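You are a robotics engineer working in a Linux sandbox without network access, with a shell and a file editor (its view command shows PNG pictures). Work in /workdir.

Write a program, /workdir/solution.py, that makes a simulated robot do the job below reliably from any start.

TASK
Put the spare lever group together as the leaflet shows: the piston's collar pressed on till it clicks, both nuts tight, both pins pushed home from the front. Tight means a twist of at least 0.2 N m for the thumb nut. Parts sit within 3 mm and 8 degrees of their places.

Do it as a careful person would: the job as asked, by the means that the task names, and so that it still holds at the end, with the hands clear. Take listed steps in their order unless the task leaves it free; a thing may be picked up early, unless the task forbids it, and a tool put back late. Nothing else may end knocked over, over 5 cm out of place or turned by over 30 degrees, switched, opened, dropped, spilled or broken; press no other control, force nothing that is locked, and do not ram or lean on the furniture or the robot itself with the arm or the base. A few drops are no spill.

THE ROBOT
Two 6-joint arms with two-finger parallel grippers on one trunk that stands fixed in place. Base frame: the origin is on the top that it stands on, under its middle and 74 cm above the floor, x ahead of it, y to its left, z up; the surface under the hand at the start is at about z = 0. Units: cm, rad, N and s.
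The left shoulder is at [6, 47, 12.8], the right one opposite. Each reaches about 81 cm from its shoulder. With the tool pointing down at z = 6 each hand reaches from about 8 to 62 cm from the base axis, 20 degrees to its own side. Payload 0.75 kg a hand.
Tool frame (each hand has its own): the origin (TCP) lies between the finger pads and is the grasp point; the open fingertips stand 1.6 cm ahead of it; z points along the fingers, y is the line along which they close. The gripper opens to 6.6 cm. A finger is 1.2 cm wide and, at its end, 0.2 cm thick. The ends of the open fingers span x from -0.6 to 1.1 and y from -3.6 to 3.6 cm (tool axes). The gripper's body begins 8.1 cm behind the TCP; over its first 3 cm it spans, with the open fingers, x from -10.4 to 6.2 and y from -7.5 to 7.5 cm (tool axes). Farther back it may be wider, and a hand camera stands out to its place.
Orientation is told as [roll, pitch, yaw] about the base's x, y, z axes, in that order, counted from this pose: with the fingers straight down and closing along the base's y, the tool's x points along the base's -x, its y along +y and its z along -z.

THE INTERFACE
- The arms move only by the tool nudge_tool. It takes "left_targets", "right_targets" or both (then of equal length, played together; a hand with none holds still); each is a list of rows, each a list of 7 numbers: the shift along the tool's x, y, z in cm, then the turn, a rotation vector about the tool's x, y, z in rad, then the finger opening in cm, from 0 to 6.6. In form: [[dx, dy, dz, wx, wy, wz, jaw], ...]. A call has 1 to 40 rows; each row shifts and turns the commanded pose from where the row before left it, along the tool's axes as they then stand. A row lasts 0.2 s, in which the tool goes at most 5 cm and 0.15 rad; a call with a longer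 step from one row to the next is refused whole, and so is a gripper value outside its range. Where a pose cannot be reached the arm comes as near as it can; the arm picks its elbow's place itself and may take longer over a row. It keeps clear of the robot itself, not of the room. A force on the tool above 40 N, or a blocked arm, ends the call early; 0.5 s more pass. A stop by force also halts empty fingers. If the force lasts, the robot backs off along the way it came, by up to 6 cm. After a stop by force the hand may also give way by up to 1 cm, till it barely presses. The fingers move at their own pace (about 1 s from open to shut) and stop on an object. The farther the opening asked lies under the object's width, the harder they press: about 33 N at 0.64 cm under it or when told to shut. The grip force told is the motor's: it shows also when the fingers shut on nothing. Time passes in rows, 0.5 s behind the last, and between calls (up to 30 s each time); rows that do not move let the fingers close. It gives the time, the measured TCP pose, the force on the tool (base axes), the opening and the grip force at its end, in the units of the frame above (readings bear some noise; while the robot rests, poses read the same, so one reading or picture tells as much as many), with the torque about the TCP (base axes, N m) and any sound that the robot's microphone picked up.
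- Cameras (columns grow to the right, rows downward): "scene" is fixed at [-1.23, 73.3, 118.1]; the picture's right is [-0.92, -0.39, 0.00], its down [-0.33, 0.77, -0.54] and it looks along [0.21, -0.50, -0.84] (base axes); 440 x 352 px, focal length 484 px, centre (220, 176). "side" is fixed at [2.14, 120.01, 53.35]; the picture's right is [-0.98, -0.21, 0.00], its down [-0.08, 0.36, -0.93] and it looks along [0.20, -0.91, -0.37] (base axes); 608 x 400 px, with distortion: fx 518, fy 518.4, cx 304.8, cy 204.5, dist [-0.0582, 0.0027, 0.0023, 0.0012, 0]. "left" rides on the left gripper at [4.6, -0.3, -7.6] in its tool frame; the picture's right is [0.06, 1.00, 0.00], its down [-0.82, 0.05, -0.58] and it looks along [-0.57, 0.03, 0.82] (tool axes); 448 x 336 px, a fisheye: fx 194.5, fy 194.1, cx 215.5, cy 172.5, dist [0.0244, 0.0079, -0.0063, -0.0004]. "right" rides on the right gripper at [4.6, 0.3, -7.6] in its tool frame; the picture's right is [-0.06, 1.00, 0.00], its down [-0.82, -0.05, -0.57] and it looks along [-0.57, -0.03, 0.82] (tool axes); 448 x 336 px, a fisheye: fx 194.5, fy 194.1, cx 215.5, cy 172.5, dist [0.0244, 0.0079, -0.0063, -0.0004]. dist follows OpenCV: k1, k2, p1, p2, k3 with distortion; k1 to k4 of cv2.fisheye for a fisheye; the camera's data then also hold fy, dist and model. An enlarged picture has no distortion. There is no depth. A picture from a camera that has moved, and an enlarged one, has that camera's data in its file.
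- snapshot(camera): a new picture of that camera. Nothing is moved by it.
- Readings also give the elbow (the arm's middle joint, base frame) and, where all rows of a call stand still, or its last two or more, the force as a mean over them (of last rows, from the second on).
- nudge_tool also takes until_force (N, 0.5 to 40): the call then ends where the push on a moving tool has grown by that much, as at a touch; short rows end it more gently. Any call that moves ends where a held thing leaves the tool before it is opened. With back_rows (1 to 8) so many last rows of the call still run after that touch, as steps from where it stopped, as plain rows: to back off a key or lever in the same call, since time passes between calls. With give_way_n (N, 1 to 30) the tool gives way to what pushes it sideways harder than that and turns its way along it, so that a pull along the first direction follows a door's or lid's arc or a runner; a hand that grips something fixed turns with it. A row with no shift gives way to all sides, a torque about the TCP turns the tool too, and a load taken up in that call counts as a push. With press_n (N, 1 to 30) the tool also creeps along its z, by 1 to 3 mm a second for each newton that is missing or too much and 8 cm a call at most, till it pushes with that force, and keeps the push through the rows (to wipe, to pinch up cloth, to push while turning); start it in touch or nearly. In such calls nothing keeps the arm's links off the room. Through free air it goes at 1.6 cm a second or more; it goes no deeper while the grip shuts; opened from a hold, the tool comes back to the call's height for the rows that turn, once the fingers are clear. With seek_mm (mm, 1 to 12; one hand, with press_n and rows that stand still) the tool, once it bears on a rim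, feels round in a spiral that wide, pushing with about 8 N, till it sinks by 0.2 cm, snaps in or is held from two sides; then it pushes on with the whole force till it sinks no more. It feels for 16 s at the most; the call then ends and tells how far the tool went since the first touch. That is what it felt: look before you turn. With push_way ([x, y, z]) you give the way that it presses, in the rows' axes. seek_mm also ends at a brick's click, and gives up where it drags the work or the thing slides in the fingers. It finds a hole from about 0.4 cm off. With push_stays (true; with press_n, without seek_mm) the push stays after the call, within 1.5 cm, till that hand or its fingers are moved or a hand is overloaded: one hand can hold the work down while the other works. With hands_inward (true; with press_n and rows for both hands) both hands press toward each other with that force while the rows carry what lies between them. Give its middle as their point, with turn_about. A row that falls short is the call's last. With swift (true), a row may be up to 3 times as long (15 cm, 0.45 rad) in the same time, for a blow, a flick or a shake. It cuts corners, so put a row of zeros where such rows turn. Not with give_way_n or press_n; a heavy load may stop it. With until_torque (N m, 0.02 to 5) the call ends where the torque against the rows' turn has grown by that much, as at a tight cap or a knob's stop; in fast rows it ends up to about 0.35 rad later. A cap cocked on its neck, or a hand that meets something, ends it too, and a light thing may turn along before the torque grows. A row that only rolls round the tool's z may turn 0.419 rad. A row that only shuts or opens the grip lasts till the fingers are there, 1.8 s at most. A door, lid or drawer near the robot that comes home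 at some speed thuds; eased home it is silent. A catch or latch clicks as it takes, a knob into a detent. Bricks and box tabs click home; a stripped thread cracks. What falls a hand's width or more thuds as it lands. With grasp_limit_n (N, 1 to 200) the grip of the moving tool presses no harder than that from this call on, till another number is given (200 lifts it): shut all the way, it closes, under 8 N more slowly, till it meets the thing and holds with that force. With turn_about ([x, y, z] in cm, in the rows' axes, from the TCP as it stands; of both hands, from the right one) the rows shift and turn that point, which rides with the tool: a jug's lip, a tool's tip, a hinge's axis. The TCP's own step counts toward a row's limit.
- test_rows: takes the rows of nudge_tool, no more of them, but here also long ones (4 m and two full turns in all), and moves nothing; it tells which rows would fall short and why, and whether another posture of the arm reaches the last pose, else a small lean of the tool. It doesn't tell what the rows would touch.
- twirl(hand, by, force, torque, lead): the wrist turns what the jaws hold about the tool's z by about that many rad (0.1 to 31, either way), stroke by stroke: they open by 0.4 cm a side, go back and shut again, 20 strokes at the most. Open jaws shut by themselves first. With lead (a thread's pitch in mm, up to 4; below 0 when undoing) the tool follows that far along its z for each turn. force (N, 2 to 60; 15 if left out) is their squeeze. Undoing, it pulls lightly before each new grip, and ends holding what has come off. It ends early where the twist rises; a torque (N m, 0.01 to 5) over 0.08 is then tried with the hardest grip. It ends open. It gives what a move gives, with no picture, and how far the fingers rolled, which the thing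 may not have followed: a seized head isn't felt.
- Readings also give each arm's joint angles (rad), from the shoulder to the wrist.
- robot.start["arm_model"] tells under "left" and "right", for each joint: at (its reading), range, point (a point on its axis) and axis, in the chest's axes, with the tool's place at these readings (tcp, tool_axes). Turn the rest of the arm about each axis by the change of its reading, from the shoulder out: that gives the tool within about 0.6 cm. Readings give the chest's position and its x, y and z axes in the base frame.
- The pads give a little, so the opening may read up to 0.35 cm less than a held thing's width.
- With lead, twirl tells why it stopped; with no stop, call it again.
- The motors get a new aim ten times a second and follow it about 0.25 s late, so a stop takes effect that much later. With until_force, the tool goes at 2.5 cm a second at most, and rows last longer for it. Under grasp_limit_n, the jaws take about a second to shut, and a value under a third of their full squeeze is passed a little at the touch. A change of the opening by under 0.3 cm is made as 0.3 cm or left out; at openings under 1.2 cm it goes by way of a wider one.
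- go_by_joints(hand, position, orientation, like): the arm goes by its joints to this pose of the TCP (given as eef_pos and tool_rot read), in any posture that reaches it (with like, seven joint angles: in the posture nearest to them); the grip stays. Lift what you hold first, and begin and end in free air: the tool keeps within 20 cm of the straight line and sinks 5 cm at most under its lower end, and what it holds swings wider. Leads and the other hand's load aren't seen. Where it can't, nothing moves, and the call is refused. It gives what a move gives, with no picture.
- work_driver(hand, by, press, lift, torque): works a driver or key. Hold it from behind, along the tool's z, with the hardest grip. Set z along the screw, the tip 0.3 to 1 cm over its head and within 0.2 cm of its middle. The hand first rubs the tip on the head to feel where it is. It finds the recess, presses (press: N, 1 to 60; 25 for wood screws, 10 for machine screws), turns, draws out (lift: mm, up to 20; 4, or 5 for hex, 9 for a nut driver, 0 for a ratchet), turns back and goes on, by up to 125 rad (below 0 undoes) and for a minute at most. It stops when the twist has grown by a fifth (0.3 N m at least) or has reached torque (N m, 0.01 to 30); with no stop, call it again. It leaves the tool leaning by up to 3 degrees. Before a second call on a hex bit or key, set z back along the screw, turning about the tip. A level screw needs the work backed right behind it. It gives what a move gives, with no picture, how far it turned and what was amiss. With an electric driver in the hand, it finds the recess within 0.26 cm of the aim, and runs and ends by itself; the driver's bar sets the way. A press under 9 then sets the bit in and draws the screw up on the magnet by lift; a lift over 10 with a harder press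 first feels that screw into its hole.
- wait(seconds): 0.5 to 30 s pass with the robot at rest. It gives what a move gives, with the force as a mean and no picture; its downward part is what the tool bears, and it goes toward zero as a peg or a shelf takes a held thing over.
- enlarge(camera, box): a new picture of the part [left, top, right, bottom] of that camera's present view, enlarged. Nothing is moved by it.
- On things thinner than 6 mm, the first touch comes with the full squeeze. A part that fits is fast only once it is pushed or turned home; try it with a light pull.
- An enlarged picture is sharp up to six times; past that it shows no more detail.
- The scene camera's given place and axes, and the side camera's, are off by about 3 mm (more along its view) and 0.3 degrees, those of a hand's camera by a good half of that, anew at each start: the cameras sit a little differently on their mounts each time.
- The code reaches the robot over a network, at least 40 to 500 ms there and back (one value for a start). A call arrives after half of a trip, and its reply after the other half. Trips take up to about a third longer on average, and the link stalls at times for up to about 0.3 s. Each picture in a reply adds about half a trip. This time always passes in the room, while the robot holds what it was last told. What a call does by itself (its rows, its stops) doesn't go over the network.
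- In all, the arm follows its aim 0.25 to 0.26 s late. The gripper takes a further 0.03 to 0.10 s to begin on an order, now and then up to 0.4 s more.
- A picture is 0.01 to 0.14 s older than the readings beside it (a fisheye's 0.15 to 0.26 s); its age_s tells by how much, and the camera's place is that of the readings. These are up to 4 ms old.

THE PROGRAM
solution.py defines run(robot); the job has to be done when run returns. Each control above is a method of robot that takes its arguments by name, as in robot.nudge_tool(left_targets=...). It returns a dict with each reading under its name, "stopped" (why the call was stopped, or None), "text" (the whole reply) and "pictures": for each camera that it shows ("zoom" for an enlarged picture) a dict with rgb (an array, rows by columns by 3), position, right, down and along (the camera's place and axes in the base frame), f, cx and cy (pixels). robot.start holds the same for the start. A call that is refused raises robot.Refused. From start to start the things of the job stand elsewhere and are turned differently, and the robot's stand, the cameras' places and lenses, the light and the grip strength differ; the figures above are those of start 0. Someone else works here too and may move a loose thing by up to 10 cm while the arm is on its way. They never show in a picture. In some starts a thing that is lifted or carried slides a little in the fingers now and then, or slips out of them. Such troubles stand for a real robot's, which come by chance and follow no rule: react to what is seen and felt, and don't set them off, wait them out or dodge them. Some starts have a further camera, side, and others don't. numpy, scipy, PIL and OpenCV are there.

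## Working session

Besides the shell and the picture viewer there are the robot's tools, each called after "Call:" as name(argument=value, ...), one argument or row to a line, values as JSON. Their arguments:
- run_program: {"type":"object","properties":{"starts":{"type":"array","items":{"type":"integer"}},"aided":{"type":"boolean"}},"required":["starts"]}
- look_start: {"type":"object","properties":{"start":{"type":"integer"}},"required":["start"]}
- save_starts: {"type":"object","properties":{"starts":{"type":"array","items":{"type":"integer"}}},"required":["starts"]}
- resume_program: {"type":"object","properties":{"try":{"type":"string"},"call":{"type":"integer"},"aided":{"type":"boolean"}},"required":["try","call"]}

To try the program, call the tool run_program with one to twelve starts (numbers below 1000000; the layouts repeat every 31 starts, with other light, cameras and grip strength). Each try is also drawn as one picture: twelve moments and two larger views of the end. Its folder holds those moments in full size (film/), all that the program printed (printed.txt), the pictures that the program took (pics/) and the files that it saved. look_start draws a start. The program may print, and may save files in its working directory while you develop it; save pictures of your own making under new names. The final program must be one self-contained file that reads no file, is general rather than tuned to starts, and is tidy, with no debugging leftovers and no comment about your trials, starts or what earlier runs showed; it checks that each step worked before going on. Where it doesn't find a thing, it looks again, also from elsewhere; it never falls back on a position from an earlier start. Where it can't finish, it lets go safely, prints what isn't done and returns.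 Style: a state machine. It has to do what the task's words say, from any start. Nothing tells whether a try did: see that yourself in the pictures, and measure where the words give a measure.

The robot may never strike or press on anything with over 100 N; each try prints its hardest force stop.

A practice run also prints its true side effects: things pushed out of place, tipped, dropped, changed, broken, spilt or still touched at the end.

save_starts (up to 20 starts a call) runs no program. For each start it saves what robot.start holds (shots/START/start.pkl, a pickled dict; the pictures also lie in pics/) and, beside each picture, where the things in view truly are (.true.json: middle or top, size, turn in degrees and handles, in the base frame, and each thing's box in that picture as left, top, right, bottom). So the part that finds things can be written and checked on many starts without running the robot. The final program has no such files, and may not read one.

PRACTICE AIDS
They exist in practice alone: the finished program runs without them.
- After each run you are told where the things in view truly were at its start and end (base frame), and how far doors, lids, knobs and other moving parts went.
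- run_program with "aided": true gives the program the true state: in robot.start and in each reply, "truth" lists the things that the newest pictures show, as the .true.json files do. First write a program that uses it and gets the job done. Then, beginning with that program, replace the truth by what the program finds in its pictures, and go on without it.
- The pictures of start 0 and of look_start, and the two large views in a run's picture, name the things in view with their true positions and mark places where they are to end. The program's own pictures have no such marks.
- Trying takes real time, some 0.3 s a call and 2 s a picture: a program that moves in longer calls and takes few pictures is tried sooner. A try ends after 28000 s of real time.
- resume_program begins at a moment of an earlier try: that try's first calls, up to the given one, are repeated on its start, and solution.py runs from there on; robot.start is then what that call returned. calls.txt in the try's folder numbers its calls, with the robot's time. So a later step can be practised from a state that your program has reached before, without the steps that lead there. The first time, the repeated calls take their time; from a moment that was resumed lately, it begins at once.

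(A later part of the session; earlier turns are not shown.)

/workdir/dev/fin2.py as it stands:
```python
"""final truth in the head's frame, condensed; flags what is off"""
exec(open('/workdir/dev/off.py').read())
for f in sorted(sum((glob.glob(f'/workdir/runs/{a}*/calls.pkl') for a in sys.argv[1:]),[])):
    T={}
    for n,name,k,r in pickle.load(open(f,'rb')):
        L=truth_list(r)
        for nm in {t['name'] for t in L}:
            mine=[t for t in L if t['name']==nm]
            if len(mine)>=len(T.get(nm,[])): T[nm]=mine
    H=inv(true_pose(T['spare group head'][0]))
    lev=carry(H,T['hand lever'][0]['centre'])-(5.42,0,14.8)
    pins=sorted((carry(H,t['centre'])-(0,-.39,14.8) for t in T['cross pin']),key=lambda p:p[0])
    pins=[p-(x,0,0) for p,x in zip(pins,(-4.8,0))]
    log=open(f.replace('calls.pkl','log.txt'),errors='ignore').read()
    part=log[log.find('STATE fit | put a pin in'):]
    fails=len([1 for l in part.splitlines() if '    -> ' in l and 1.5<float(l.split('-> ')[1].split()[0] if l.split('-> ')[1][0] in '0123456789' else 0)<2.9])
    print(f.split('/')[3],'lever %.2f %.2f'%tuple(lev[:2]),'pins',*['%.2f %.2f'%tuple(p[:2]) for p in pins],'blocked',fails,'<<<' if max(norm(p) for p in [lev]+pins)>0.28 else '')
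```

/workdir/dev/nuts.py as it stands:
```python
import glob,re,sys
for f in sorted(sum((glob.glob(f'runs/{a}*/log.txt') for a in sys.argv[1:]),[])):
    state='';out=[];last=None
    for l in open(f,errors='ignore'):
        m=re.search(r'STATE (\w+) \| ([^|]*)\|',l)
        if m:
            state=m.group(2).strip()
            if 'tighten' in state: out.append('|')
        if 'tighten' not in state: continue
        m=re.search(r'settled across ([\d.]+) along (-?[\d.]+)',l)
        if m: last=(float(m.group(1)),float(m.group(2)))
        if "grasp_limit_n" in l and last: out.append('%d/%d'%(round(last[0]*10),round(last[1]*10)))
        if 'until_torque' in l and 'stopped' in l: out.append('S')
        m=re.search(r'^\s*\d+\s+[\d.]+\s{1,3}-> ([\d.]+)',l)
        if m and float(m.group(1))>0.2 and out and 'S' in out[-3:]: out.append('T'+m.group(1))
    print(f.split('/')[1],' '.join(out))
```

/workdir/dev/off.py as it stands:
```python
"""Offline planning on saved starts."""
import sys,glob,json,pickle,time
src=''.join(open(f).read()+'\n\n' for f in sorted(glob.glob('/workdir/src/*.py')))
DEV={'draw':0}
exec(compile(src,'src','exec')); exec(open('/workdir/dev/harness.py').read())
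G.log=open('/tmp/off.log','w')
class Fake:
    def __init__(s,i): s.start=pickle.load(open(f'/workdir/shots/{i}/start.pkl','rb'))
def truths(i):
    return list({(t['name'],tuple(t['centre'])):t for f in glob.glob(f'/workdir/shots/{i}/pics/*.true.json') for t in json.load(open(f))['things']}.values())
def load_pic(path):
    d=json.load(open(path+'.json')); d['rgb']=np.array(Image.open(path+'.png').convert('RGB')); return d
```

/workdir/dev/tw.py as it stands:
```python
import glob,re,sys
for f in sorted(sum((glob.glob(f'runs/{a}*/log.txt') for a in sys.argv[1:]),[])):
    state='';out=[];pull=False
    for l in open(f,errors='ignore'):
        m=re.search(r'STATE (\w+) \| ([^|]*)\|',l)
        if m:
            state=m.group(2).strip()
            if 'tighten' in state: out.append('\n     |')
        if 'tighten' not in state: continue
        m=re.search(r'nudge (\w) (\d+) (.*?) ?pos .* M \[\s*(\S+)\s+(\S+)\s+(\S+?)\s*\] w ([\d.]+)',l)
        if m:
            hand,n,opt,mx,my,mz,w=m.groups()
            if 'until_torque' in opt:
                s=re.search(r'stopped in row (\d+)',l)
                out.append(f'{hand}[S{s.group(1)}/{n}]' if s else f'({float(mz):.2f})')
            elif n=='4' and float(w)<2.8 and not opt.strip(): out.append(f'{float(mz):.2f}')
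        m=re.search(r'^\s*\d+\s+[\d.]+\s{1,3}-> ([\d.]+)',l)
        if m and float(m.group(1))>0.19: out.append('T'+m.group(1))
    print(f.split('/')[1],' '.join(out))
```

Call:
run_program(
  starts=[200,201,202,203,204,205,206,207,208,209,210,211],
  aided=true,
)

```text
start 200: the program ran to its end; ended at 1387 s after 839 calls; force stops 0; side effects: none; picture: runs/063_start200/film.png
truly, at the start (base frame, cm): spare group head middle [26.9, -8.4, 7.9], turned 7.0 degrees; cylinder liner middle [41.6, 5.4, 3.2], turned -69.0 degrees; piston middle [34.1, 23.3, 6.4], turned -94.0 degrees; piston seal middle [14.0, 16.2, 0.4], turned 80.0 degrees; piston seal middle [36.1, 15.5, 0.4], turned 126.0 degrees; spacer ring middle [46.5, -4.4, 0.4], turned -24.0 degrees; cylinder cover middle [27.6, -29.9, 2.3], turned -68.0 degrees; hand lever middle [40.7, -31.7, 3.9], turned -68.0 degrees; cross pin middle [33.9, -37.6, 3.4], turned -68.0 degrees; cross pin middle [35.8, -42.2, 3.4], turned -68.0 degrees; piston collar middle [45.0, 15.2, 0.8], turned -96.0 degrees; thumb nut middle [23.8, -39.6, 1.6], turned 154.0 degrees; thumb nut middle [26.8, -46.5, 1.6], turned -68.0 degrees; crank nut middle [41.6, 43.4, 16.3], turned -90.0 degrees; mill crank middle [41.6, 39.2, 16.3], turned -90.0 degrees; mill hopper middle [41.6, 43.4, 11.5], turned -90.0 degrees
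truly, at the end (base frame, cm): spare group head middle [26.9, -8.4, 7.9], turned 7.0 degrees; cylinder liner middle [23.0, -8.9, 6.4], turned 6.0 degrees; piston middle [23.1, -8.9, 9.4], turned -173.0 degrees; piston seal middle [23.0, -8.9, 5.8], turned -128.0 degrees; piston seal middle [23.1, -8.9, 4.2], turned -60.0 degrees; spacer ring middle [23.1, -8.9, 5.0], turned 77.0 degrees; cylinder cover middle [23.1, -8.9, 10.1], turned 7.0 degrees; hand lever middle [28.4, -8.2, 14.8], turned 7.0 degrees; cross pin middle [18.3, -9.8, 14.8], turned 11.0 degrees; cross pin middle [23.1, -9.3, 14.8], turned 5.0 degrees; piston collar middle [23.1, -8.9, 7.1], turned -114.0 degrees; thumb nut middle [22.4, -4.3, 11.4], turned 157.0 degrees; thumb nut middle [23.5, -13.5, 11.4], turned -90.0 degrees; crank nut middle [41.6, 43.4, 16.3], turned -90.0 degrees; mill crank middle [41.6, 39.2, 16.3], turned -90.0 degrees; mill hopper middle [41.6, 43.4, 11.5], turned -90.0 degrees
[745] T: put a pin in: the right arm fell short
[753] T: put a pin in: the right arm fell short
[839] The lever group is put together.
calls 839 t 1386.6 real 908 cpu 72

start 201: the program ran to its end; ended at 1564 s after 968 calls; force stops 0; side effects: none; picture: runs/063_start201/film.png
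truly, at the start (base frame, cm): spare group head middle [35.7, -1.4, 7.9], turned -88.0 degrees; cylinder liner middle [27.9, 24.9, 3.2], turned -58.0 degrees; piston middle [45.2, 23.5, 6.4], turned 54.0 degrees; piston seal middle [45.0, 14.8, 0.4], turned -47.0 degrees; piston seal middle [45.8, -7.1, 0.4], turned 91.0 degrees; spacer ring middle [30.4, 16.0, 0.4], turned -74.0 degrees; cylinder cover middle [34.5, -23.1, 2.3], turned -92.0 degrees; hand lever middle [45.7, -30.1, 3.9], turned -92.0 degrees; cross pin middle [36.9, -32.7, 3.4], turned -92.0 degrees; cross pin middle [36.7, -37.7, 3.4], turned -92.0 degrees; piston collar middle [46.7, 4.3, 0.8], turned -103.0 degrees; thumb nut middle [27.1, -31.8, 1.6], turned -92.0 degrees; thumb nut middle [26.0, -39.6, 1.6], turned -146.0 degrees; crank nut middle [41.6, 43.4, 16.3], turned -90.0 degrees; mill crank middle [41.6, 39.2, 16.3], turned -90.0 degrees; mill hopper middle [41.6, 43.4, 11.5], turned -90.0 degrees
truly, at the end (base frame, cm): spare group head middle [35.7, -1.4, 7.9], turned -88.0 degrees; cylinder liner middle [35.6, 2.6, 6.4], turned -65.0 degrees; piston middle [35.5, 2.5, 9.4], turned -87.0 degrees; piston seal middle [35.6, 2.6, 5.8], turned -42.0 degrees; piston seal middle [35.5, 2.6, 4.2], turned 48.0 degrees; spacer ring middle [35.5, 2.5, 5.0], turned -22.0 degrees; cylinder cover middle [35.5, 2.5, 10.1], turned 92.0 degrees; hand lever middle [35.8, -2.9, 14.8], turned -87.0 degrees; cross pin middle [34.9, 7.3, 14.8], turned -85.0 degrees; cross pin middle [35.1, 2.5, 14.8], turned -84.0 degrees; piston collar middle [35.5, 2.5, 7.1], turned -97.0 degrees; thumb nut middle [30.9, 2.4, 11.4], turned -175.0 degrees; thumb nut middle [40.1, 2.8, 11.4], turned 154.0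 degrees; crank nut middle [41.6, 43.4, 16.3], turned -90.0 degrees; mill crank middle [41.6, 39.2, 16.3], turned -90.0 degrees; mill hopper middle [41.6, 43.4, 11.5], turned -90.0 degrees
[740] T: tighten a thumb nut: the fingers are not level with the thumb nut
[968] The lever group is put together.
calls 968 t 1564.3 real 1025 cpu 85

start 202: the program ran to its end; ended at 1555 s after 956 calls; force stops 0; side effects: none; picture: runs/063_start202/film.png
truly, at the start (base frame, cm): spare group head middle [35.6, 6.4, 7.9], turned -90.0 degrees; cylinder liner middle [36.7, 22.9, 3.2], turned 1.0 degrees; piston middle [34.5, 36.6, 6.4], turned -33.0 degrees; piston seal middle [23.4, 14.6, 0.4], turned 15.0 degrees; piston seal middle [47.1, -5.9, 0.4], turned -91.0 degrees; spacer ring middle [20.8, 31.1, 0.4], turned -153.0 degrees; cylinder cover middle [32.2, -17.2, 2.3], turned -88.0 degrees; hand lever middle [43.9, -23.4, 3.9], turned -88.0 degrees; cross pin middle [35.4, -26.6, 3.4], turned -88.0 degrees; cross pin middle [35.6, -31.6, 3.4], turned -88.0 degrees; piston collar middle [49.3, 21.4, 0.8], turned -111.0 degrees; thumb nut middle [25.5, -26.5, 1.6], turned -88.0 degrees; thumb nut middle [25.7, -32.5, 1.6], turned -88.0 degrees; parts board middle [34.9, -23.7, 2.4], turned -88.0 degrees; lever group leaflet middle [64.7, 3.1, 13.3], turned -89.0 degrees
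truly, at the end (base frame, cm): spare group head middle [35.6, 6.4, 7.9], turned -90.0 degrees; cylinder liner middle [35.7, 10.4, 6.4], turned -110.0 degrees; piston middle [35.6, 10.3, 9.4], turned 90.0 degrees; piston seal middle [35.6, 10.4, 5.8], turned 49.0 degrees; spacer ring middle [35.6, 10.4, 5.0], turned -155.0 degrees; cylinder cover middle [35.6, 10.3, 10.1], turned 90.0 degrees; hand lever middle [35.7, 4.9, 14.8], turned -90.0 degrees; cross pin middle [35.2, 15.2, 14.8], turned -84.0 degrees; cross pin middle [35.2, 10.3, 14.8], turned -84.0 degrees; piston collar middle [35.6, 10.3, 7.1], turned -59.0 degrees; thumb nut middle [31.0, 10.4, 11.4], turned -48.0 degrees; thumb nut middle [40.2, 10.4, 11.4], turned -1.0 degrees; mill crank middle [41.6, 49.2, 16.3], turned -90.0 degrees; crank nut middle [41.6, 53.4, 16.3], turned -90.0 degrees; mill hopper middle [41.6, 53.4, 11.5], turned -90.0 degrees; ring burr middle [41.6, 53.4, 8.0], turned -90.0 degrees
[445] T: start a thumb nut: the thumb nut is not where it was
[956] The lever group is put together.
calls 956 t 1555.2 real 1030 cpu 89

start 203: the program ran to its end; ended at 1577 s after 899 calls; force stops 0; side effects: none; picture: runs/063_start203/film.png
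truly, at the start (base frame, cm): spare group head middle [22.6, 3.9, 7.9], turned 92.0 degrees; cylinder liner middle [41.3, 14.6, 3.2], turned -15.0 degrees; piston middle [43.5, 29.8, 6.4], turned -131.0 degrees; piston seal middle [4.6, 12.2, 0.4], turned 91.0 degrees; piston seal middle [12.6, 32.6, 0.4], turned -155.0 degrees; spacer ring middle [22.5, 19.1, 0.4], turned -83.0 degrees; cylinder cover middle [21.5, -19.0, 2.3], turned -87.0 degrees; hand lever middle [33.4, -24.9, 3.9], turned -87.0 degrees; cross pin middle [24.9, -28.3, 3.4], turned -87.0 degrees; cross pin middle [25.2, -33.3, 3.4], turned -87.0 degrees; piston collar middle [30.6, 21.3, 0.8], turned -120.0 degrees; thumb nut middle [15.0, -28.4, 1.6], turned -87.0 degrees; thumb nut middle [15.6, -36.2, 1.6], turned 148.0 degrees; crank nut middle [36.6, 48.4, 16.3], turned -90.0 degrees; mill crank middle [36.6, 44.2, 16.3], turned -90.0 degrees; mill hopper middle [36.6, 48.4, 11.5], turned -90.0 degrees
truly, at the end (base frame, cm): spare group head middle [22.6, 3.9, 7.9], turned 92.0 degrees; cylinder liner middle [22.7, -0.1, 6.4], turned -8.0 degrees; piston middle [22.8, 0.0, 9.4], turned 92.0 degrees; piston seal middle [22.7, 0.0, 4.2], turned 123.0 degrees; piston seal middle [22.7, 0.0, 5.8], turned -42.0 degrees; spacer ring middle [22.8, -0.1, 5.0], turned -64.0 degrees; cylinder cover middle [22.8, 0.0, 10.1], turned -88.0 degrees; hand lever middle [22.5, 5.3, 14.8], turned 92.0 degrees; cross pin middle [23.4, -4.9, 14.8], turned 91.0 degrees; cross pin middle [23.2, 0.0, 14.8], turned 94.0 degrees; piston collar middle [22.8, 0.0, 7.1], turned -146.0 degrees; thumb nut middle [27.4, 0.1, 11.4], turned 157.0 degrees; thumb nut middle [18.2, -0.2, 11.4], turned 70.0 degrees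; crank nut middle [36.6, 48.4, 16.3], turned -90.0 degrees; mill crank middle [36.6, 44.2, 16.3], turned -90.0 degrees; mill hopper middle [36.6, 48.4, 11.5], turned -90.0 degrees
[95] T: put the liner in: the liner is not where it was
[899] The lever group is put together.
calls 899 t 1576.6 real 998 cpu 78

start 204: the program ran to its end; ended at 1375 s after 853 calls; force stops 0; side effects: none; picture: runs/063_start204/film.png
truly, at the start (base frame, cm): spare group head middle [34.0, 3.6, 7.9], turned -93.0 degrees; cylinder liner middle [34.1, 33.2, 3.2], turned -118.0 degrees; piston middle [48.2, 30.7, 6.4], turned -7.0 degrees; piston seal middle [45.3, 11.5, 0.4], turned 52.0 degrees; piston seal middle [20.4, 4.4, 0.4], turned -68.0 degrees; spacer ring middle [29.9, 20.1, 0.4], turned 87.0 degrees; cylinder cover middle [29.0, -17.2, 2.3], turned -108.0 degrees; hand lever middle [37.9, -27.0, 3.9], turned -108.0 degrees; cross pin middle [28.9, -27.2, 3.4], turned -108.0 degrees; cross pin middle [27.3, -31.9, 3.4], turned -108.0 degrees; piston collar middle [39.3, 25.0, 0.8], turned -79.0 degrees; thumb nut middle [19.6, -23.7, 1.6], turned -108.0 degrees; thumb nut middle [17.8, -29.4, 1.6], turned -108.0 degrees; parts board middle [29.4, -24.2, 2.4], turned -108.0 degrees; lever group leaflet middle [64.9, 2.9, 13.3], turned -90.0 degrees
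truly, at the end (base frame, cm): spare group head middle [34.0, 3.6, 7.9], turned -93.0 degrees; cylinder liner middle [34.2, 7.6, 6.4], turned -151.0 degrees; piston middle [34.2, 7.6, 9.4], turned -93.0 degrees; piston seal middle [34.2, 7.6, 5.8], turned -166.0 degrees; piston seal middle [34.2, 7.6, 4.2], turned -137.0 degrees; spacer ring middle [34.2, 7.6, 5.0], turned 151.0 degrees; cylinder cover middle [34.2, 7.5, 10.1], turned 86.0 degrees; hand lever middle [34.0, 2.1, 14.8], turned -93.0 degrees; cross pin middle [34.0, 12.4, 14.8], turned -83.0 degrees; cross pin middle [33.8, 7.6, 14.8], turned -83.0 degrees; piston collar middle [34.2, 7.6, 7.1], turned -99.0 degrees; thumb nut middle [38.8, 7.3, 11.4], turned -4.0 degrees; thumb nut middle [29.6, 7.9, 11.4], turned -174.0 degrees; mill crank middle [41.6, 49.2, 16.3], turned -90.0 degrees; crank nut middle [41.6, 53.4, 16.3], turned -90.0 degrees; mill hopper middle [41.6, 53.4, 11.5], turned -90.0 degrees
[144] T: put the piston in: the left arm stopped in row 5 (left hand): the held thing left the tool; the comman
[853] The lever group is put together.
calls 853 t 1375.3 real 935 cpu 77

start 205: the program ran to its end; ended at 1645 s after 882 calls; force stops 0; side effects: none; picture: runs/063_start205/film.png
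truly, at the start (base frame, cm): spare group head middle [32.6, 8.1, 7.9], turned -89.0 degrees; cylinder liner middle [39.1, 29.5, 3.2], turned 66.0 degrees; piston middle [34.9, 39.9, 6.4], turned -82.0 degrees; piston seal middle [21.1, 0.0, 0.4], turned -142.0 degrees; piston seal middle [15.8, 31.0, 0.4], turned 113.0 degrees; spacer ring middle [25.7, 38.6, 0.4], turned -10.0 degrees; cylinder cover middle [26.6, -21.2, 2.3], turned -60.0 degrees; hand lever middle [39.9, -21.2, 3.9], turned -60.0 degrees; cross pin middle [33.9, -28.0, 3.4], turned -60.0 degrees; cross pin middle [36.3, -32.4, 3.4], turned -60.0 degrees; piston collar middle [29.4, 27.4, 0.8], turned -112.0 degrees; thumb nut middle [25.0, -32.5, 1.6], turned -60.0 degrees; thumb nut middle [28.0, -37.7, 1.6], turned -60.0 degrees; parts board middle [32.0, -25.6, 2.4], turned -60.0 degrees; lever group leaflet middle [65.1, 1.6, 13.3], turned -90.0 degrees
truly, at the end (base frame, cm): spare group head middle [32.6, 8.1, 7.9], turned -89.0 degrees; cylinder liner middle [32.6, 12.1, 6.4], turned 37.0 degrees; piston middle [32.6, 12.0, 9.4], turned 91.0 degrees; piston seal middle [32.5, 12.0, 4.2], turned -122.0 degrees; piston seal middle [32.6, 12.0, 5.8], turned 107.0 degrees; spacer ring middle [32.5, 12.0, 5.0], turned -39.0 degrees; cylinder cover middle [32.6, 12.0, 10.1], turned 90.0 degrees; hand lever middle [32.7, 6.6, 14.8], turned -89.0 degrees; cross pin middle [32.1, 16.8, 14.8], turned -80.0 degrees; cross pin middle [32.2, 12.0, 14.8], turned -88.0 degrees; piston collar middle [32.6, 12.0, 7.1], turned -139.0 degrees; thumb nut middle [27.9, 12.0, 11.4], turned -73.0 degrees; thumb nut middle [37.1, 12.1, 11.4], turned 17.0 degrees; mill crank middle [41.6, 49.2, 16.3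], turned -90.0 degrees; crank nut middle [41.6, 53.4, 16.3], turned -90.0 degrees; mill hopper middle [41.6, 53.4, 11.5], turned -90.0 degrees
[882] The lever group is put together.
calls 882 t 1644.7 real 1031 cpu 80

start 206: the program ran to its end; ended at 1618 s after 878 calls; force stops 0; side effects: none; picture: runs/063_start206/film.png
truly, at the start (base frame, cm): spare group head middle [21.5, 3.7, 7.9], turned -75.0 degrees; cylinder liner middle [32.3, 29.1, 3.2], turned -88.0 degrees; piston middle [47.3, 26.7, 6.4], turned -85.0 degrees; piston seal middle [46.4, 9.0, 0.4], turned 91.0 degrees; piston seal middle [41.4, -2.0, 0.4], turned -14.0 degrees; spacer ring middle [16.1, 26.2, 0.4], turned 98.0 degrees; cylinder cover middle [32.5, -18.1, 2.3], turned -89.0 degrees; hand lever middle [44.1, -24.5, 3.9], turned -89.0 degrees; cross pin middle [35.5, -27.5, 3.4], turned -89.0 degrees; cross pin middle [35.6, -32.5, 3.4], turned -89.0 degrees; piston collar middle [38.5, 10.5, 0.8], turned -89.0 degrees; thumb nut middle [25.6, -27.2, 1.6], turned -89.0 degrees; thumb nut middle [25.7, -33.2, 1.6], turned -89.0 degrees; mill crank middle [41.6, 49.2, 16.3], turned -90.0 degrees; crank nut middle [41.6, 53.4, 16.3], turned -90.0 degrees; mill hopper middle [41.6, 53.4, 11.5], turned -90.0 degrees
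truly, at the end (base frame, cm): spare group head middle [21.5, 3.7, 7.9], turned -75.0 degrees; cylinder liner middle [20.5, 7.5, 6.4], turned -97.0 degrees; piston middle [20.5, 7.5, 9.4], turned -75.0 degrees; piston seal middle [20.5, 7.5, 4.2], turned 105.0 degrees; piston seal middle [20.5, 7.5, 5.8], turned -4.0 degrees; spacer ring middle [20.5, 7.5, 5.0], turned 98.0 degrees; cylinder cover middle [20.5, 7.5, 10.1], turned -75.0 degrees; hand lever middle [22.0, 2.4, 14.8], turned -75.0 degrees; cross pin middle [18.9, 12.1, 14.8], turned -74.0 degrees; cross pin middle [20.1, 7.5, 14.8], turned -74.0 degrees; piston collar middle [20.5, 7.5, 7.1], turned -119.0 degrees; thumb nut middle [16.1, 6.4, 11.4], turned -147.0 degrees; thumb nut middle [24.9, 8.8, 11.4], turned 134.0 degrees; mill crank middle [41.6, 49.2, 16.3], turned -90.0 degrees; crank nut middle [41.6, 53.4, 16.3], turned -90.0 degrees; mill hopper middle [41.6, 53.4, 11.5], turned -90.0 degrees
[878] The lever group is put together.
calls 878 t 1618.0 real 1066 cpu 85

start 207: the program ran to its end; ended at 1616 s after 928 calls; force stops 0; side effects: none; picture: runs/063_start207/film.png
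truly, at the start (base frame, cm): spare group head middle [23.9, 7.1, 7.9], turned -67.0 degrees; cylinder liner middle [40.7, 23.8, 3.2], turned -110.0 degrees; piston middle [46.0, 35.6, 6.4], turned -65.0 degrees; piston seal middle [7.4, 21.1, 0.4], turned 35.0 degrees; piston seal middle [33.7, 33.7, 0.4], turned 7.0 degrees; spacer ring middle [38.4, 15.4, 0.4], turned -96.0 degrees; cylinder cover middle [34.0, -15.7, 2.3], turned -83.0 degrees; hand lever middle [46.2, -20.9, 3.9], turned -83.0 degrees; cross pin middle [37.9, -24.8, 3.4], turned -83.0 degrees; cross pin middle [38.5, -29.8, 3.4], turned -83.0 degrees; piston collar middle [32.3, 26.8, 0.8], turned -108.0 degrees; thumb nut middle [28.0, -25.4, 1.6], turned -83.0 degrees; thumb nut middle [28.7, -31.4, 1.6], turned -83.0 degrees; parts board middle [37.2, -21.9, 2.4], turned -83.0 degrees; lever group leaflet middle [64.6, 1.7, 13.3], turned -90.0 degrees
truly, at the end (base frame, cm): spare group head middle [23.9, 7.1, 7.9], turned -67.0 degrees; cylinder liner middle [22.3, 10.8, 6.4], turned -177.0 degrees; piston middle [22.3, 10.7, 9.4], turned -67.0 degrees; piston seal middle [22.3, 10.7, 5.8], turned 3.0 degrees; cylinder cover middle [22.3, 10.7, 10.1], turned 113.0 degrees; hand lever middle [24.5, 5.7, 14.8], turned -67.0 degrees; cross pin middle [20.0, 14.9, 14.8], turned -66.0 degrees; cross pin middle [21.9, 10.5, 14.8], turned -63.0 degrees; piston collar middle [22.3, 10.7, 7.1], turned -142.0 degrees; thumb nut middle [26.5, 12.5, 11.4], turned 102.0 degrees; thumb nut middle [18.1, 8.9, 11.4], turned -177.0 degrees; mill crank middle [41.6, 49.2, 16.3], turned -90.0 degrees; crank nut middle [41.6, 53.4, 16.3], turned -90.0 degrees; mill hopper middle [41.6, 53.4, 11.5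], turned -90.0 degrees; ring burr middle [41.6, 53.4, 8.0], turned -90.0 degrees; cone burr middle [41.6, 53.4, 8.6], turned -90.0 degrees
[222] T: put the second seal on: not in its place: seal
[246] T: put the second seal on: no way to lift the seal
[385] T: put the cover on: the cover is not where it was
[928] The lever group is put together.
calls 928 t 1616.0 real 1072 cpu 98

start 208: the program ran to its end; ended at 1351 s after 871 calls; force stops 0; side effects: none; picture: runs/063_start208/film.png
truly, at the start (base frame, cm): spare group head middle [31.3, 3.5, 7.9], turned -77.0 degrees; cylinder liner middle [25.8, 39.2, 3.2], turned 75.0 degrees; piston middle [45.8, 25.6, 6.4], turned 4.0 degrees; piston seal middle [17.2, 14.6, 0.4], turned -129.0 degrees; piston seal middle [44.2, 14.6, 0.4], turned 74.0 degrees; spacer ring middle [26.0, 22.6, 0.4], turned 24.0 degrees; cylinder cover middle [31.1, -16.1, 2.3], turned -86.0 degrees; hand lever middle [43.1, -21.9, 3.9], turned -86.0 degrees; cross pin middle [34.7, -25.4, 3.4], turned -86.0 degrees; cross pin middle [35.1, -30.4, 3.4], turned -86.0 degrees; piston collar middle [35.9, 29.3, 0.8], turned -67.0 degrees; thumb nut middle [24.8, -25.6, 1.6], turned -86.0 degrees; thumb nut middle [25.3, -31.6, 1.6], turned -86.0 degrees; parts board middle [34.1, -22.4, 2.4], turned -86.0 degrees; lever group leaflet middle [62.5, 1.2, 13.3], turned -89.0 degrees
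truly, at the end (base frame, cm): spare group head middle [31.3, 3.5, 7.9], turned -77.0 degrees; cylinder liner middle [30.4, 7.4, 6.4], turned 30.0 degrees; piston middle [30.4, 7.4, 9.4], turned -78.0 degrees; piston seal middle [30.4, 7.4, 5.8], turned -107.0 degrees; piston seal middle [30.4, 7.4, 4.2], turned 132.0 degrees; spacer ring middle [30.4, 7.4, 5.0], turned 11.0 degrees; cylinder cover middle [30.4, 7.4, 10.1], turned 102.0 degrees; hand lever middle [31.7, 2.1, 14.8], turned -77.0 degrees; cross pin middle [28.9, 12.0, 14.8], turned -74.0 degrees; cross pin middle [30.0, 7.3, 14.8], turned -67.0 degrees; piston collar middle [30.4, 7.4, 7.1], turned -71.0 degrees; thumb nut middle [25.9, 6.4, 11.4], turned 144.0 degrees; thumb nut middle [34.9, 8.4, 11.4], turned -148.0 degrees; mill crank middle [41.6, 49.2, 16.3], turned -90.0 degrees; crank nut middle [41.6, 53.4, 16.3], turned -90.0 degrees; mill hopper middle [41.6, 53.4, 11.5], turned -90.0 degrees
[871] The lever group is put together.
calls 871 t 1350.9 real 928 cpu 86

start 209: the program ran to its end; ended at 1757 s after 896 calls; force stops 0; side effects: none; picture: runs/063_start209/film.png
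truly, at the start (base frame, cm): spare group head middle [35.9, -0.7, 7.9], turned -84.0 degrees; cylinder liner middle [49.5, -5.7, 3.2], turned -84.0 degrees; piston middle [45.9, 28.4, 6.4], turned -107.0 degrees; piston seal middle [28.1, 30.2, 0.4], turned -98.0 degrees; piston seal middle [19.8, 4.3, 0.4], turned 119.0 degrees; spacer ring middle [48.8, 4.2, 0.4], turned -83.0 degrees; cylinder cover middle [29.5, -24.6, 2.3], turned -104.0 degrees; hand lever middle [39.0, -33.8, 3.9], turned -104.0 degrees; cross pin middle [29.9, -34.5, 3.4], turned -104.0 degrees; cross pin middle [28.7, -39.3, 3.4], turned -104.0 degrees; piston collar middle [33.4, 18.5, 0.8], turned -104.0 degrees; thumb nut middle [22.4, -30.8, 1.6], turned -18.0 degrees; thumb nut middle [19.0, -37.4, 1.6], turned -104.0 degrees; parts board middle [30.3, -31.5, 2.4], turned -104.0 degrees; lever group leaflet middle [64.2, -6.6, 13.3], turned -90.0 degrees; mill crank middle [41.6, 39.2, 16.3], turned -90.0 degrees
truly, at the end (base frame, cm): spare group head middle [35.9, -0.7, 7.9], turned -84.0 degrees; cylinder liner middle [35.5, 3.3, 6.4], turned -72.0 degrees; piston middle [35.5, 3.3, 9.4], turned 97.0 degrees; piston seal middle [35.5, 3.3, 5.8], turned 35.0 degrees; piston seal middle [35.5, 3.3, 4.2], turned -38.0 degrees; spacer ring middle [35.4, 3.3, 5.0], turned -135.0 degrees; cylinder cover middle [35.4, 3.2, 10.1], turned 96.0 degrees; hand lever middle [36.1, -2.1, 14.8], turned -83.0 degrees; cross pin middle [34.5, 8.0, 14.8], turned -75.0 degrees; cross pin middle [35.1, 3.2, 14.8], turned -81.0 degrees; piston collar middle [35.5, 3.3, 7.1], turned -122.0 degrees; thumb nut middle [30.9, 2.8, 11.4], turned -77.0 degrees; thumb nut middle [40.0, 3.8, 11.4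], turned 107.0 degrees; crank nut middle [41.6, 43.4, 16.3], turned -90.0 degrees; mill crank middle [41.6, 39.2, 16.3], turned -90.0 degrees; mill hopper middle [41.6, 43.4, 11.5], turned -90.0 degrees
[896] The lever group is put together.
calls 896 t 1756.5 real 1059 cpu 84

start 210: the program ran to its end; ended at 1883 s after 980 calls; force stops 0; side effects: none; picture: runs/063_start210/film.png
truly, at the start (base frame, cm): spare group head middle [34.7, -3.8, 7.9], turned -90.0 degrees; cylinder liner middle [46.8, -2.1, 3.2], turned -136.0 degrees; piston middle [48.5, 20.4, 6.4], turned -105.0 degrees; piston seal middle [46.8, 7.7, 0.4], turned -82.0 degrees; piston seal middle [19.0, -8.4, 0.4], turned -43.0 degrees; spacer ring middle [30.5, 23.7, 0.4], turned 90.0 degrees; cylinder cover middle [29.0, -24.5, 2.3], turned -96.0 degrees; hand lever middle [39.8, -32.1, 3.9], turned -96.0 degrees; cross pin middle [30.9, -34.2, 3.4], turned -96.0 degrees; cross pin middle [30.5, -39.2, 3.4], turned -96.0 degrees; piston collar middle [40.6, 18.2, 0.8], turned -119.0 degrees; thumb nut middle [21.2, -32.7, 1.6], turned -96.0 degrees; thumb nut middle [20.6, -38.7, 1.6], turned -96.0 degrees; crank nut middle [41.6, 43.4, 16.3], turned -90.0 degrees; mill crank middle [41.6, 39.2, 16.3], turned -90.0 degrees; mill hopper middle [41.6, 43.4, 11.5], turned -90.0 degrees
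truly, at the end (base frame, cm): spare group head middle [34.7, -3.8, 7.9], turned -90.0 degrees; cylinder liner middle [34.7, 0.2, 6.4], turned 164.0 degrees; piston middle [34.7, 0.2, 9.4], turned -90.0 degrees; piston seal middle [34.7, 0.2, 4.2], turned -104.0 degrees; piston seal middle [34.7, 0.2, 5.8], turned -105.0 degrees; spacer ring middle [34.7, 0.2, 5.0], turned -135.0 degrees; cylinder cover middle [34.7, 0.1, 10.1], turned -91.0 degrees; hand lever middle [34.7, -5.2, 14.8], turned -90.0 degrees; cross pin middle [34.3, 5.0, 14.8], turned -85.0 degrees; cross pin middle [34.3, 0.2, 14.8], turned -85.0 degrees; piston collar middle [34.7, 0.2, 7.1], turned -148.0 degrees; thumb nut middle [39.3, 0.2, 11.4], turned 42.0 degrees; thumb nut middle [30.1, 0.2, 11.4], turned -45.0 degrees; crank nut middle [41.6, 43.4, 16.3], turned -90.0 degrees; mill crank middle [41.6, 39.2, 16.3], turned -90.0 degrees; mill hopper middle [41.6, 43.4, 11.5], turned -90.0 degrees
[711] T: tighten a thumb nut: the fingers are not level with the thumb nut
[980] The lever group is put together.
calls 980 t 1882.3 real 1146 cpu 77

start 211: the program ran to its end; ended at 1790 s after 1098 calls; force stops 0; side effects: none; picture: runs/063_start211/film.png
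truly, at the start (base frame, cm): spare group head middle [46.1, 2.4, 7.9], turned 91.0 degrees; cylinder liner middle [30.1, -3.8, 3.2], turned 19.0 degrees; piston middle [45.8, 25.0, 6.4], turned -109.0 degrees; piston seal middle [23.2, 25.9, 0.4], turned 177.0 degrees; piston seal middle [20.9, 3.6, 0.4], turned 124.0 degrees; spacer ring middle [43.3, 17.8, 0.4], turned 10.0 degrees; cylinder cover middle [24.6, -28.6, 2.3], turned -60.0 degrees; hand lever middle [37.8, -28.6, 3.9], turned -60.0 degrees; cross pin middle [31.8, -35.4, 3.4], turned -60.0 degrees; cross pin middle [34.3, -39.7, 3.4], turned -60.0 degrees; piston collar middle [34.4, 13.0, 0.8], turned 103.0 degrees; thumb nut middle [23.0, -39.9, 1.6], turned -60.0 degrees; thumb nut middle [26.0, -45.1, 1.6], turned -60.0 degrees; crank nut middle [41.6, 43.4, 16.3], turned -90.0 degrees; mill hopper middle [41.6, 43.4, 11.5], turned -90.0 degrees; mill crank middle [41.6, 39.2, 16.3], turned -90.0 degrees
truly, at the end (base frame, cm): spare group head middle [44.1, -0.2, 7.9], turned 79.0 degrees; cylinder liner middle [43.3, -4.1, 6.4], turned 11.0 degrees; piston middle [43.3, -4.1, 9.4], turned 78.0 degrees; piston seal middle [43.3, -4.1, 4.2], turned 88.0 degrees; piston seal middle [43.3, -4.1, 5.8], turned 65.0 degrees; spacer ring middle [43.3, -4.1, 5.0], turned -34.0 degrees; cylinder cover middle [43.4, -4.1, 10.1], turned 79.0 degrees; hand lever middle [44.3, 1.2, 14.8], turned 79.0 degrees; cross pin middle [42.8, -8.9, 14.8], turned -68.0 degrees; cross pin middle [43.9, -4.2, 14.8], turned -81.0 degrees; piston collar middle [43.3, -4.1, 7.1], turned 115.0 degrees; thumb nut middle [38.8, -3.3, 11.4], turned 83.0 degrees; thumb nut middle [47.9, -5.0, 11.4], turned 103.0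 degrees; crank nut middle [41.6, 43.4, 16.3], turned -90.0 degrees; mill crank middle [41.6, 39.2, 16.3], turned -90.0 degrees; mill hopper middle [41.6, 43.4, 11.5], turned -90.0 degrees
[246] T: put the first seal on: the seal is not seen in the liner
[982] T: put a pin in: the pin is hidden
[1098] The lever group is put together.
calls 1098 t 1790.1 real 1208 cpu 90
```

```bash
cd /workdir; python3 dev/fin2.py 063; python3 dev/tw.py 063 | cut -c1-250; python3 dev/nuts.py 063; grep -a -i crack runs/063*/log.txt | head
```

```text
063_start200 lever 0.09 0.02 pins 0.09 0.05 0.12 -0.04 blocked 0 
063_start201 lever 0.08 0.05 pins 0.08 -0.11 0.08 -0.07 blocked 0 
063_start202 lever 0.08 0.10 pins 0.00 -0.01 0.10 -0.01 blocked 0 
063_start203 lever -0.02 0.05 pins -0.02 -0.10 0.08 -0.07 blocked 0 
063_start204 lever 0.08 0.08 pins 0.01 -0.07 0.02 -0.02 blocked 0 
063_start205 lever 0.08 0.07 pins 0.09 0.04 0.09 0.06 blocked 0 
063_start206 lever -0.03 0.15 pins 0.01 0.05 -0.03 0.02 blocked 2 
063_start207 lever 0.10 0.01 pins 0.10 -0.15 0.09 -0.12 blocked 0 
063_start208 lever 0.03 0.07 pins -0.02 -0.04 0.00 -0.02 blocked 0 
063_start209 lever -0.01 0.05 pins 0.00 -0.09 0.04 0.00 blocked 0 
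063_start210 lever -0.02 0.00 pins 0.00 -0.01 0.00 -0.01 blocked 0 
063_start211 lever -0.01 0.07 pins 0.01 0.01 0.04 -0.18 blocked 0 
063_start200 
     | (0.05) (0.04) (0.06) (0.07) r[S23/29] 0.18 0.19 0.23 0.11 0.21 0.29 0.36 0.42 T0.35 
     | (0.06) (0.09) (0.07) (0.12) l[S16/31] 0.11 0.12 0.22 0.16 0.20 0.24 0.21 0.28 l[S3/31] 0.21 0.07 0.25 0.27 0.25 0.25 0.42 0.47 T0.41
063_start201 
     | (0.04) (0.01) (0.02) (0.07) (0.12) l[S11/30] 0.14 0.22 0.25 0.33 0.40 0.38 0.40 0.39 T0.36 
     | (0.11) (0.10) (0.07) (0.22) l[S5/28] 0.14 0.13 0.23 0.23 0.14 0.12 0.12 0.11 l[S3/28] 0.16 0.29 0.21 0.23 0.18 0.18 0.12 0.19 
     | 
     | l[S3/29] 0.18 0.20 0.34 0.28 0.30 0.32 0.43 0.38 l[S3/29] 0.31 0.41 0.39 T0.35
063_start202 
     | (0.08) (0.04) (0.05) (0.06) (0.03) (0.05) l[S22/30] 0.16 0.26 0.31 0.38 0.39 0.44 T0.37 
     | (0.09) (0.09) (0.09) (0.10) (0.09) (0.22) l[S3/30] 0.13 0.13 0.13 0.16 0.17 0.09 0.22 0.06 l[S3/30] 0.08 0.15 0.10 0.11 0.14 0.20 0.26 0.29 l[S6/30] 0.17 0.12 0.24 0.22 0.35 0.35 0.33 0.34 l[S3/30] 0.25 0.47 0.43 T0.41
063_start203 
     | (0.09) (0.04) (0.08) (0.04) (0.00) (0.05) (0.05) l[S23/30] 0.21 0.22 0.17 0.26 0.34 0.40 0.44 T0.38 
     | (0.15) (0.06) (0.09) (0.09) (0.08) l[S29/30] 0.20 0.27 0.26 0.17 0.09 0.23 0.30 0.28 l[S3/30] 0.13 0.25 0.31 0.30 0.10 0.21 0.08 0.23 l[S3/30] 0.07 0.16 0.27 0.36 0.40 0.49 T0.40
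063_start204 
     | (0.02) (0.10) (0.02) (0.10) l[S8/30] 0.17 0.26 0.24 0.32 0.39 0.46 T0.38 
     | (0.09) (0.05) (0.10) (0.13) l[S28/30] 0.12 0.24 0.19 0.08 0.05 0.03 0.05 0.23 l[S3/30] 0.17 0.32 0.17 0.34 0.29 0.40 0.41 T0.36
063_start205 
     | (0.05) (0.07) (0.05) (0.02) (0.08) l[S21/30] 0.24 0.28 0.36 0.41 0.46 T0.39 
     | (0.09) (0.10) (0.08) (0.13) l[S30/30] 0.16 0.18 0.20 0.25 0.26 0.30 0.28 0.25 l[S3/30] 0.20 0.35 0.35 0.35 0.29 0.34 0.33 0.36 l[S3/30] 0.12 0.31 0.40 0.40 T0.36
063_start206 
     | (0.06) (0.06) (0.03) (0.11) (0.14) l[S14/30] 0.27 0.31 0.40 0.39 T0.35 
     | (0.09) (0.06) (0.09) l[S30/30] 0.16 0.23 0.21 0.12 0.15 0.12 0.22 0.18 l[S3/30] 0.06 0.08 0.22 0.23 0.29 0.32 0.41 0.40 T0.37
063_start207 
     | (0.06) (0.04) (0.05) (0.02) (0.03) l[S25/30] 0.16 0.23 0.22 0.30 0.30 0.41 0.43 T0.38 
     | (0.09) (0.06) (0.05) (0.07) (0.11) (0.21) l[S4/31] 0.18 0.20 0.26 0.30 0.08 0.09 0.14 0.24 l[S3/31] 0.03 0.22 0.19 0.19 0.27 0.28 0.28 0.29 l[S3/31] 0.13 0.26 0.41 0.44 T0.38
063_start208 
     | (0.06) (0.06) (0.03) (0.07) l[S26/30] 0.27 0.19 0.24 0.35 0.36 0.49 T0.38 
     | (0.03) (0.04) (0.03) (0.11) (0.23) l[S5/30] 0.22 0.21 0.24 0.23 0.23 0.24 0.23 0.27 l[S3/30] 0.22 0.33 0.33 0.33 0.33 0.38 0.28 0.37 l[S3/30] 0.17 0.19 0.32 0.48 T0.36
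063_start209 
     | (0.07) (0.06) (0.07) (0.02) (0.05) (0.25) l[S3/30] 0.29 0.22 0.19 0.23 0.35 0.45 T0.36 
     | (0.11) (0.11) (0.10) (0.08) (0.13) l[S29/30] 0.16 0.20 0.09 0.11 0.10 0.06 0.16 0.15 l[S3/30] 0.16 0.10 0.17 0.20 0.33 0.33 0.33 0.36 l[S3/30] 0.17 0.23 0.38 0.38 0.45 T0.37
063_start210 
     | (0.09) (0.13) r[S7/30] 0.29 0.27 0.33 0.38 0.46 T0.38 
     | (0.10) (0.10) (0.09) (0.08) (0.11) l[S15/28] 0.23 0.17 0.27 0.26 0.28 0.33 0.32 0.40 l[S4/28] 0.11 0.29 0.41 0.39 0.33 0.31 0.10 0.29 
     | 
     | l[S3/28] 0.29 0.22 0.12 0.28 0.41 0.38 0.13 0.23 l[S3/28] 0.37 0.27 0.18 0.21 0.39 0.41 0.34 0.16 l[S3/28] 0.42 0.28 0.20 0.12 0.33 0.45 0.33 0.11 l[S3/28] 0.33 0.33 0.23 0.17 0.28 0.46 0.38 T0.36
063_start211 
     | (0.02) (0.00) (0.06) (0.06) (0.03) (0.00) (0.00) (0.05) (0.04) (0.05) (0.01) (0.07) (0.06) (0.00) (0.11) (0.14) r[S5/16] 0.14 0.25 0.27 0.32 0.38 0.31 0.23 0.16 r[S3/16] 0.31 0.23 0.09 0.26 0.38 0.40 T0.36 
     | (0.12) (0.09) (0.09) (0.11) (0.17) r[S21/30] 0.14 0.08 0.26 0.16 0.23 0.26 0.29 0.28 r[S3/30] 0.14 0.23 0.31 0.12 0.12 0.21 0.26 0.24 r[S3/30] 0.05 0.17 0.32 0.29 0.31 0.37 0.43 T0.36
063_start200 | 1/0 1/0 0/0 1/0 1/1 S 1/1 T0.35 | 1/-2 1/-2 0/-2 0/0 0/-1 S 0/-2 1/-1 S 1/-1 T0.41
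063_start201 | 0/0 1/-1 1/0 1/0 1/0 2/0 S 1/0 T0.36 | 0/0 1/2 1/0 0/-2 1/-2 S 0/-1 0/-1 S 0/-1 | 0/-6 | 1/0 S 0/1 1/1 S 1/1 T0.35
063_start202 | 1/0 0/0 1/1 0/1 0/0 1/0 0/0 S 1/0 T0.37 | 0/0 1/-1 0/0 0/0 0/0 0/0 0/0 S 0/-1 1/-1 S 0/-2 1/-1 S 0/-1 1/-2 S 0/-3 T0.41
063_start203 | 1/1 0/0 0/0 0/0 1/0 1/0 0/-1 1/0 S 0/-2 T0.38 | 1/0 1/2 0/0 1/0 0/0 1/0 S 1/1 1/1 S 1/1 1/2 S 1/2 T0.40
063_start204 | 1/0 1/0 1/1 0/1 1/2 S 1/1 T0.38 | 0/-1 1/-1 1/-1 1/-1 1/0 S 0/0 0/-1 S 0/0 T0.36
063_start205 | 1/0 0/0 1/0 1/1 1/1 0/1 S 1/2 T0.39 | 1/0 1/1 0/1 0/1 1/2 S 1/2 1/2 S 1/1 1/1 S 1/0 T0.36
063_start206 | 0/-1 0/-1 1/-1 0/-1 1/-1 1/-1 S 0/-1 T0.35 | 1/1 1/0 2/0 1/-1 S 1/-2 0/-1 S 1/-1 T0.37
063_start207 | 1/0 1/0 1/0 1/-1 1/-2 0/-2 S 0/-2 T0.38 | 0/-1 0/-2 0/-2 0/-2 0/-2 0/-2 0/0 S 0/0 0/-1 S 0/-1 0/-1 S 1/0 T0.38
063_start208 | 0/-1 1/-1 1/0 1/0 1/0 S 1/-1 T0.38 | 0/0 1/1 1/1 0/1 0/1 0/1 S 0/1 0/0 S 1/1 1/2 S 1/2 T0.36
063_start209 | 1/0 0/-1 0/-1 0/-1 1/-1 0/-1 1/-1 S 0/-1 T0.36 | 0/-1 1/-2 1/-1 1/0 1/0 0/0 S 0/-2 0/-2 S 0/-2 1/-2 S 0/-3 T0.37
063_start210 | 1/0 1/0 0/1 S 0/0 T0.38 | 0/-1 1/-1 1/2 1/0 1/-2 1/-1 S 0/-1 0/-1 S 1/-1 | 0/-6 | 0/1 S 0/1 0/0 S 0/1 1/0 S 0/1 1/0 S 1/0 T0.36
063_start211 | 0/-2 0/-1 1/-2 1/0 1/2 1/1 1/-1 0/1 1/3 1/2 1/2 0/0 1/2 1/1 1/-2 0/0 0/0 S 0/2 1/1 S 0/-1 T0.36 | 1/0 0/1 0/1 0/-1 0/-2 0/-1 S 0/-2 1/-3 S 0/-2 0/-1 S 0/-2 T0.36
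```

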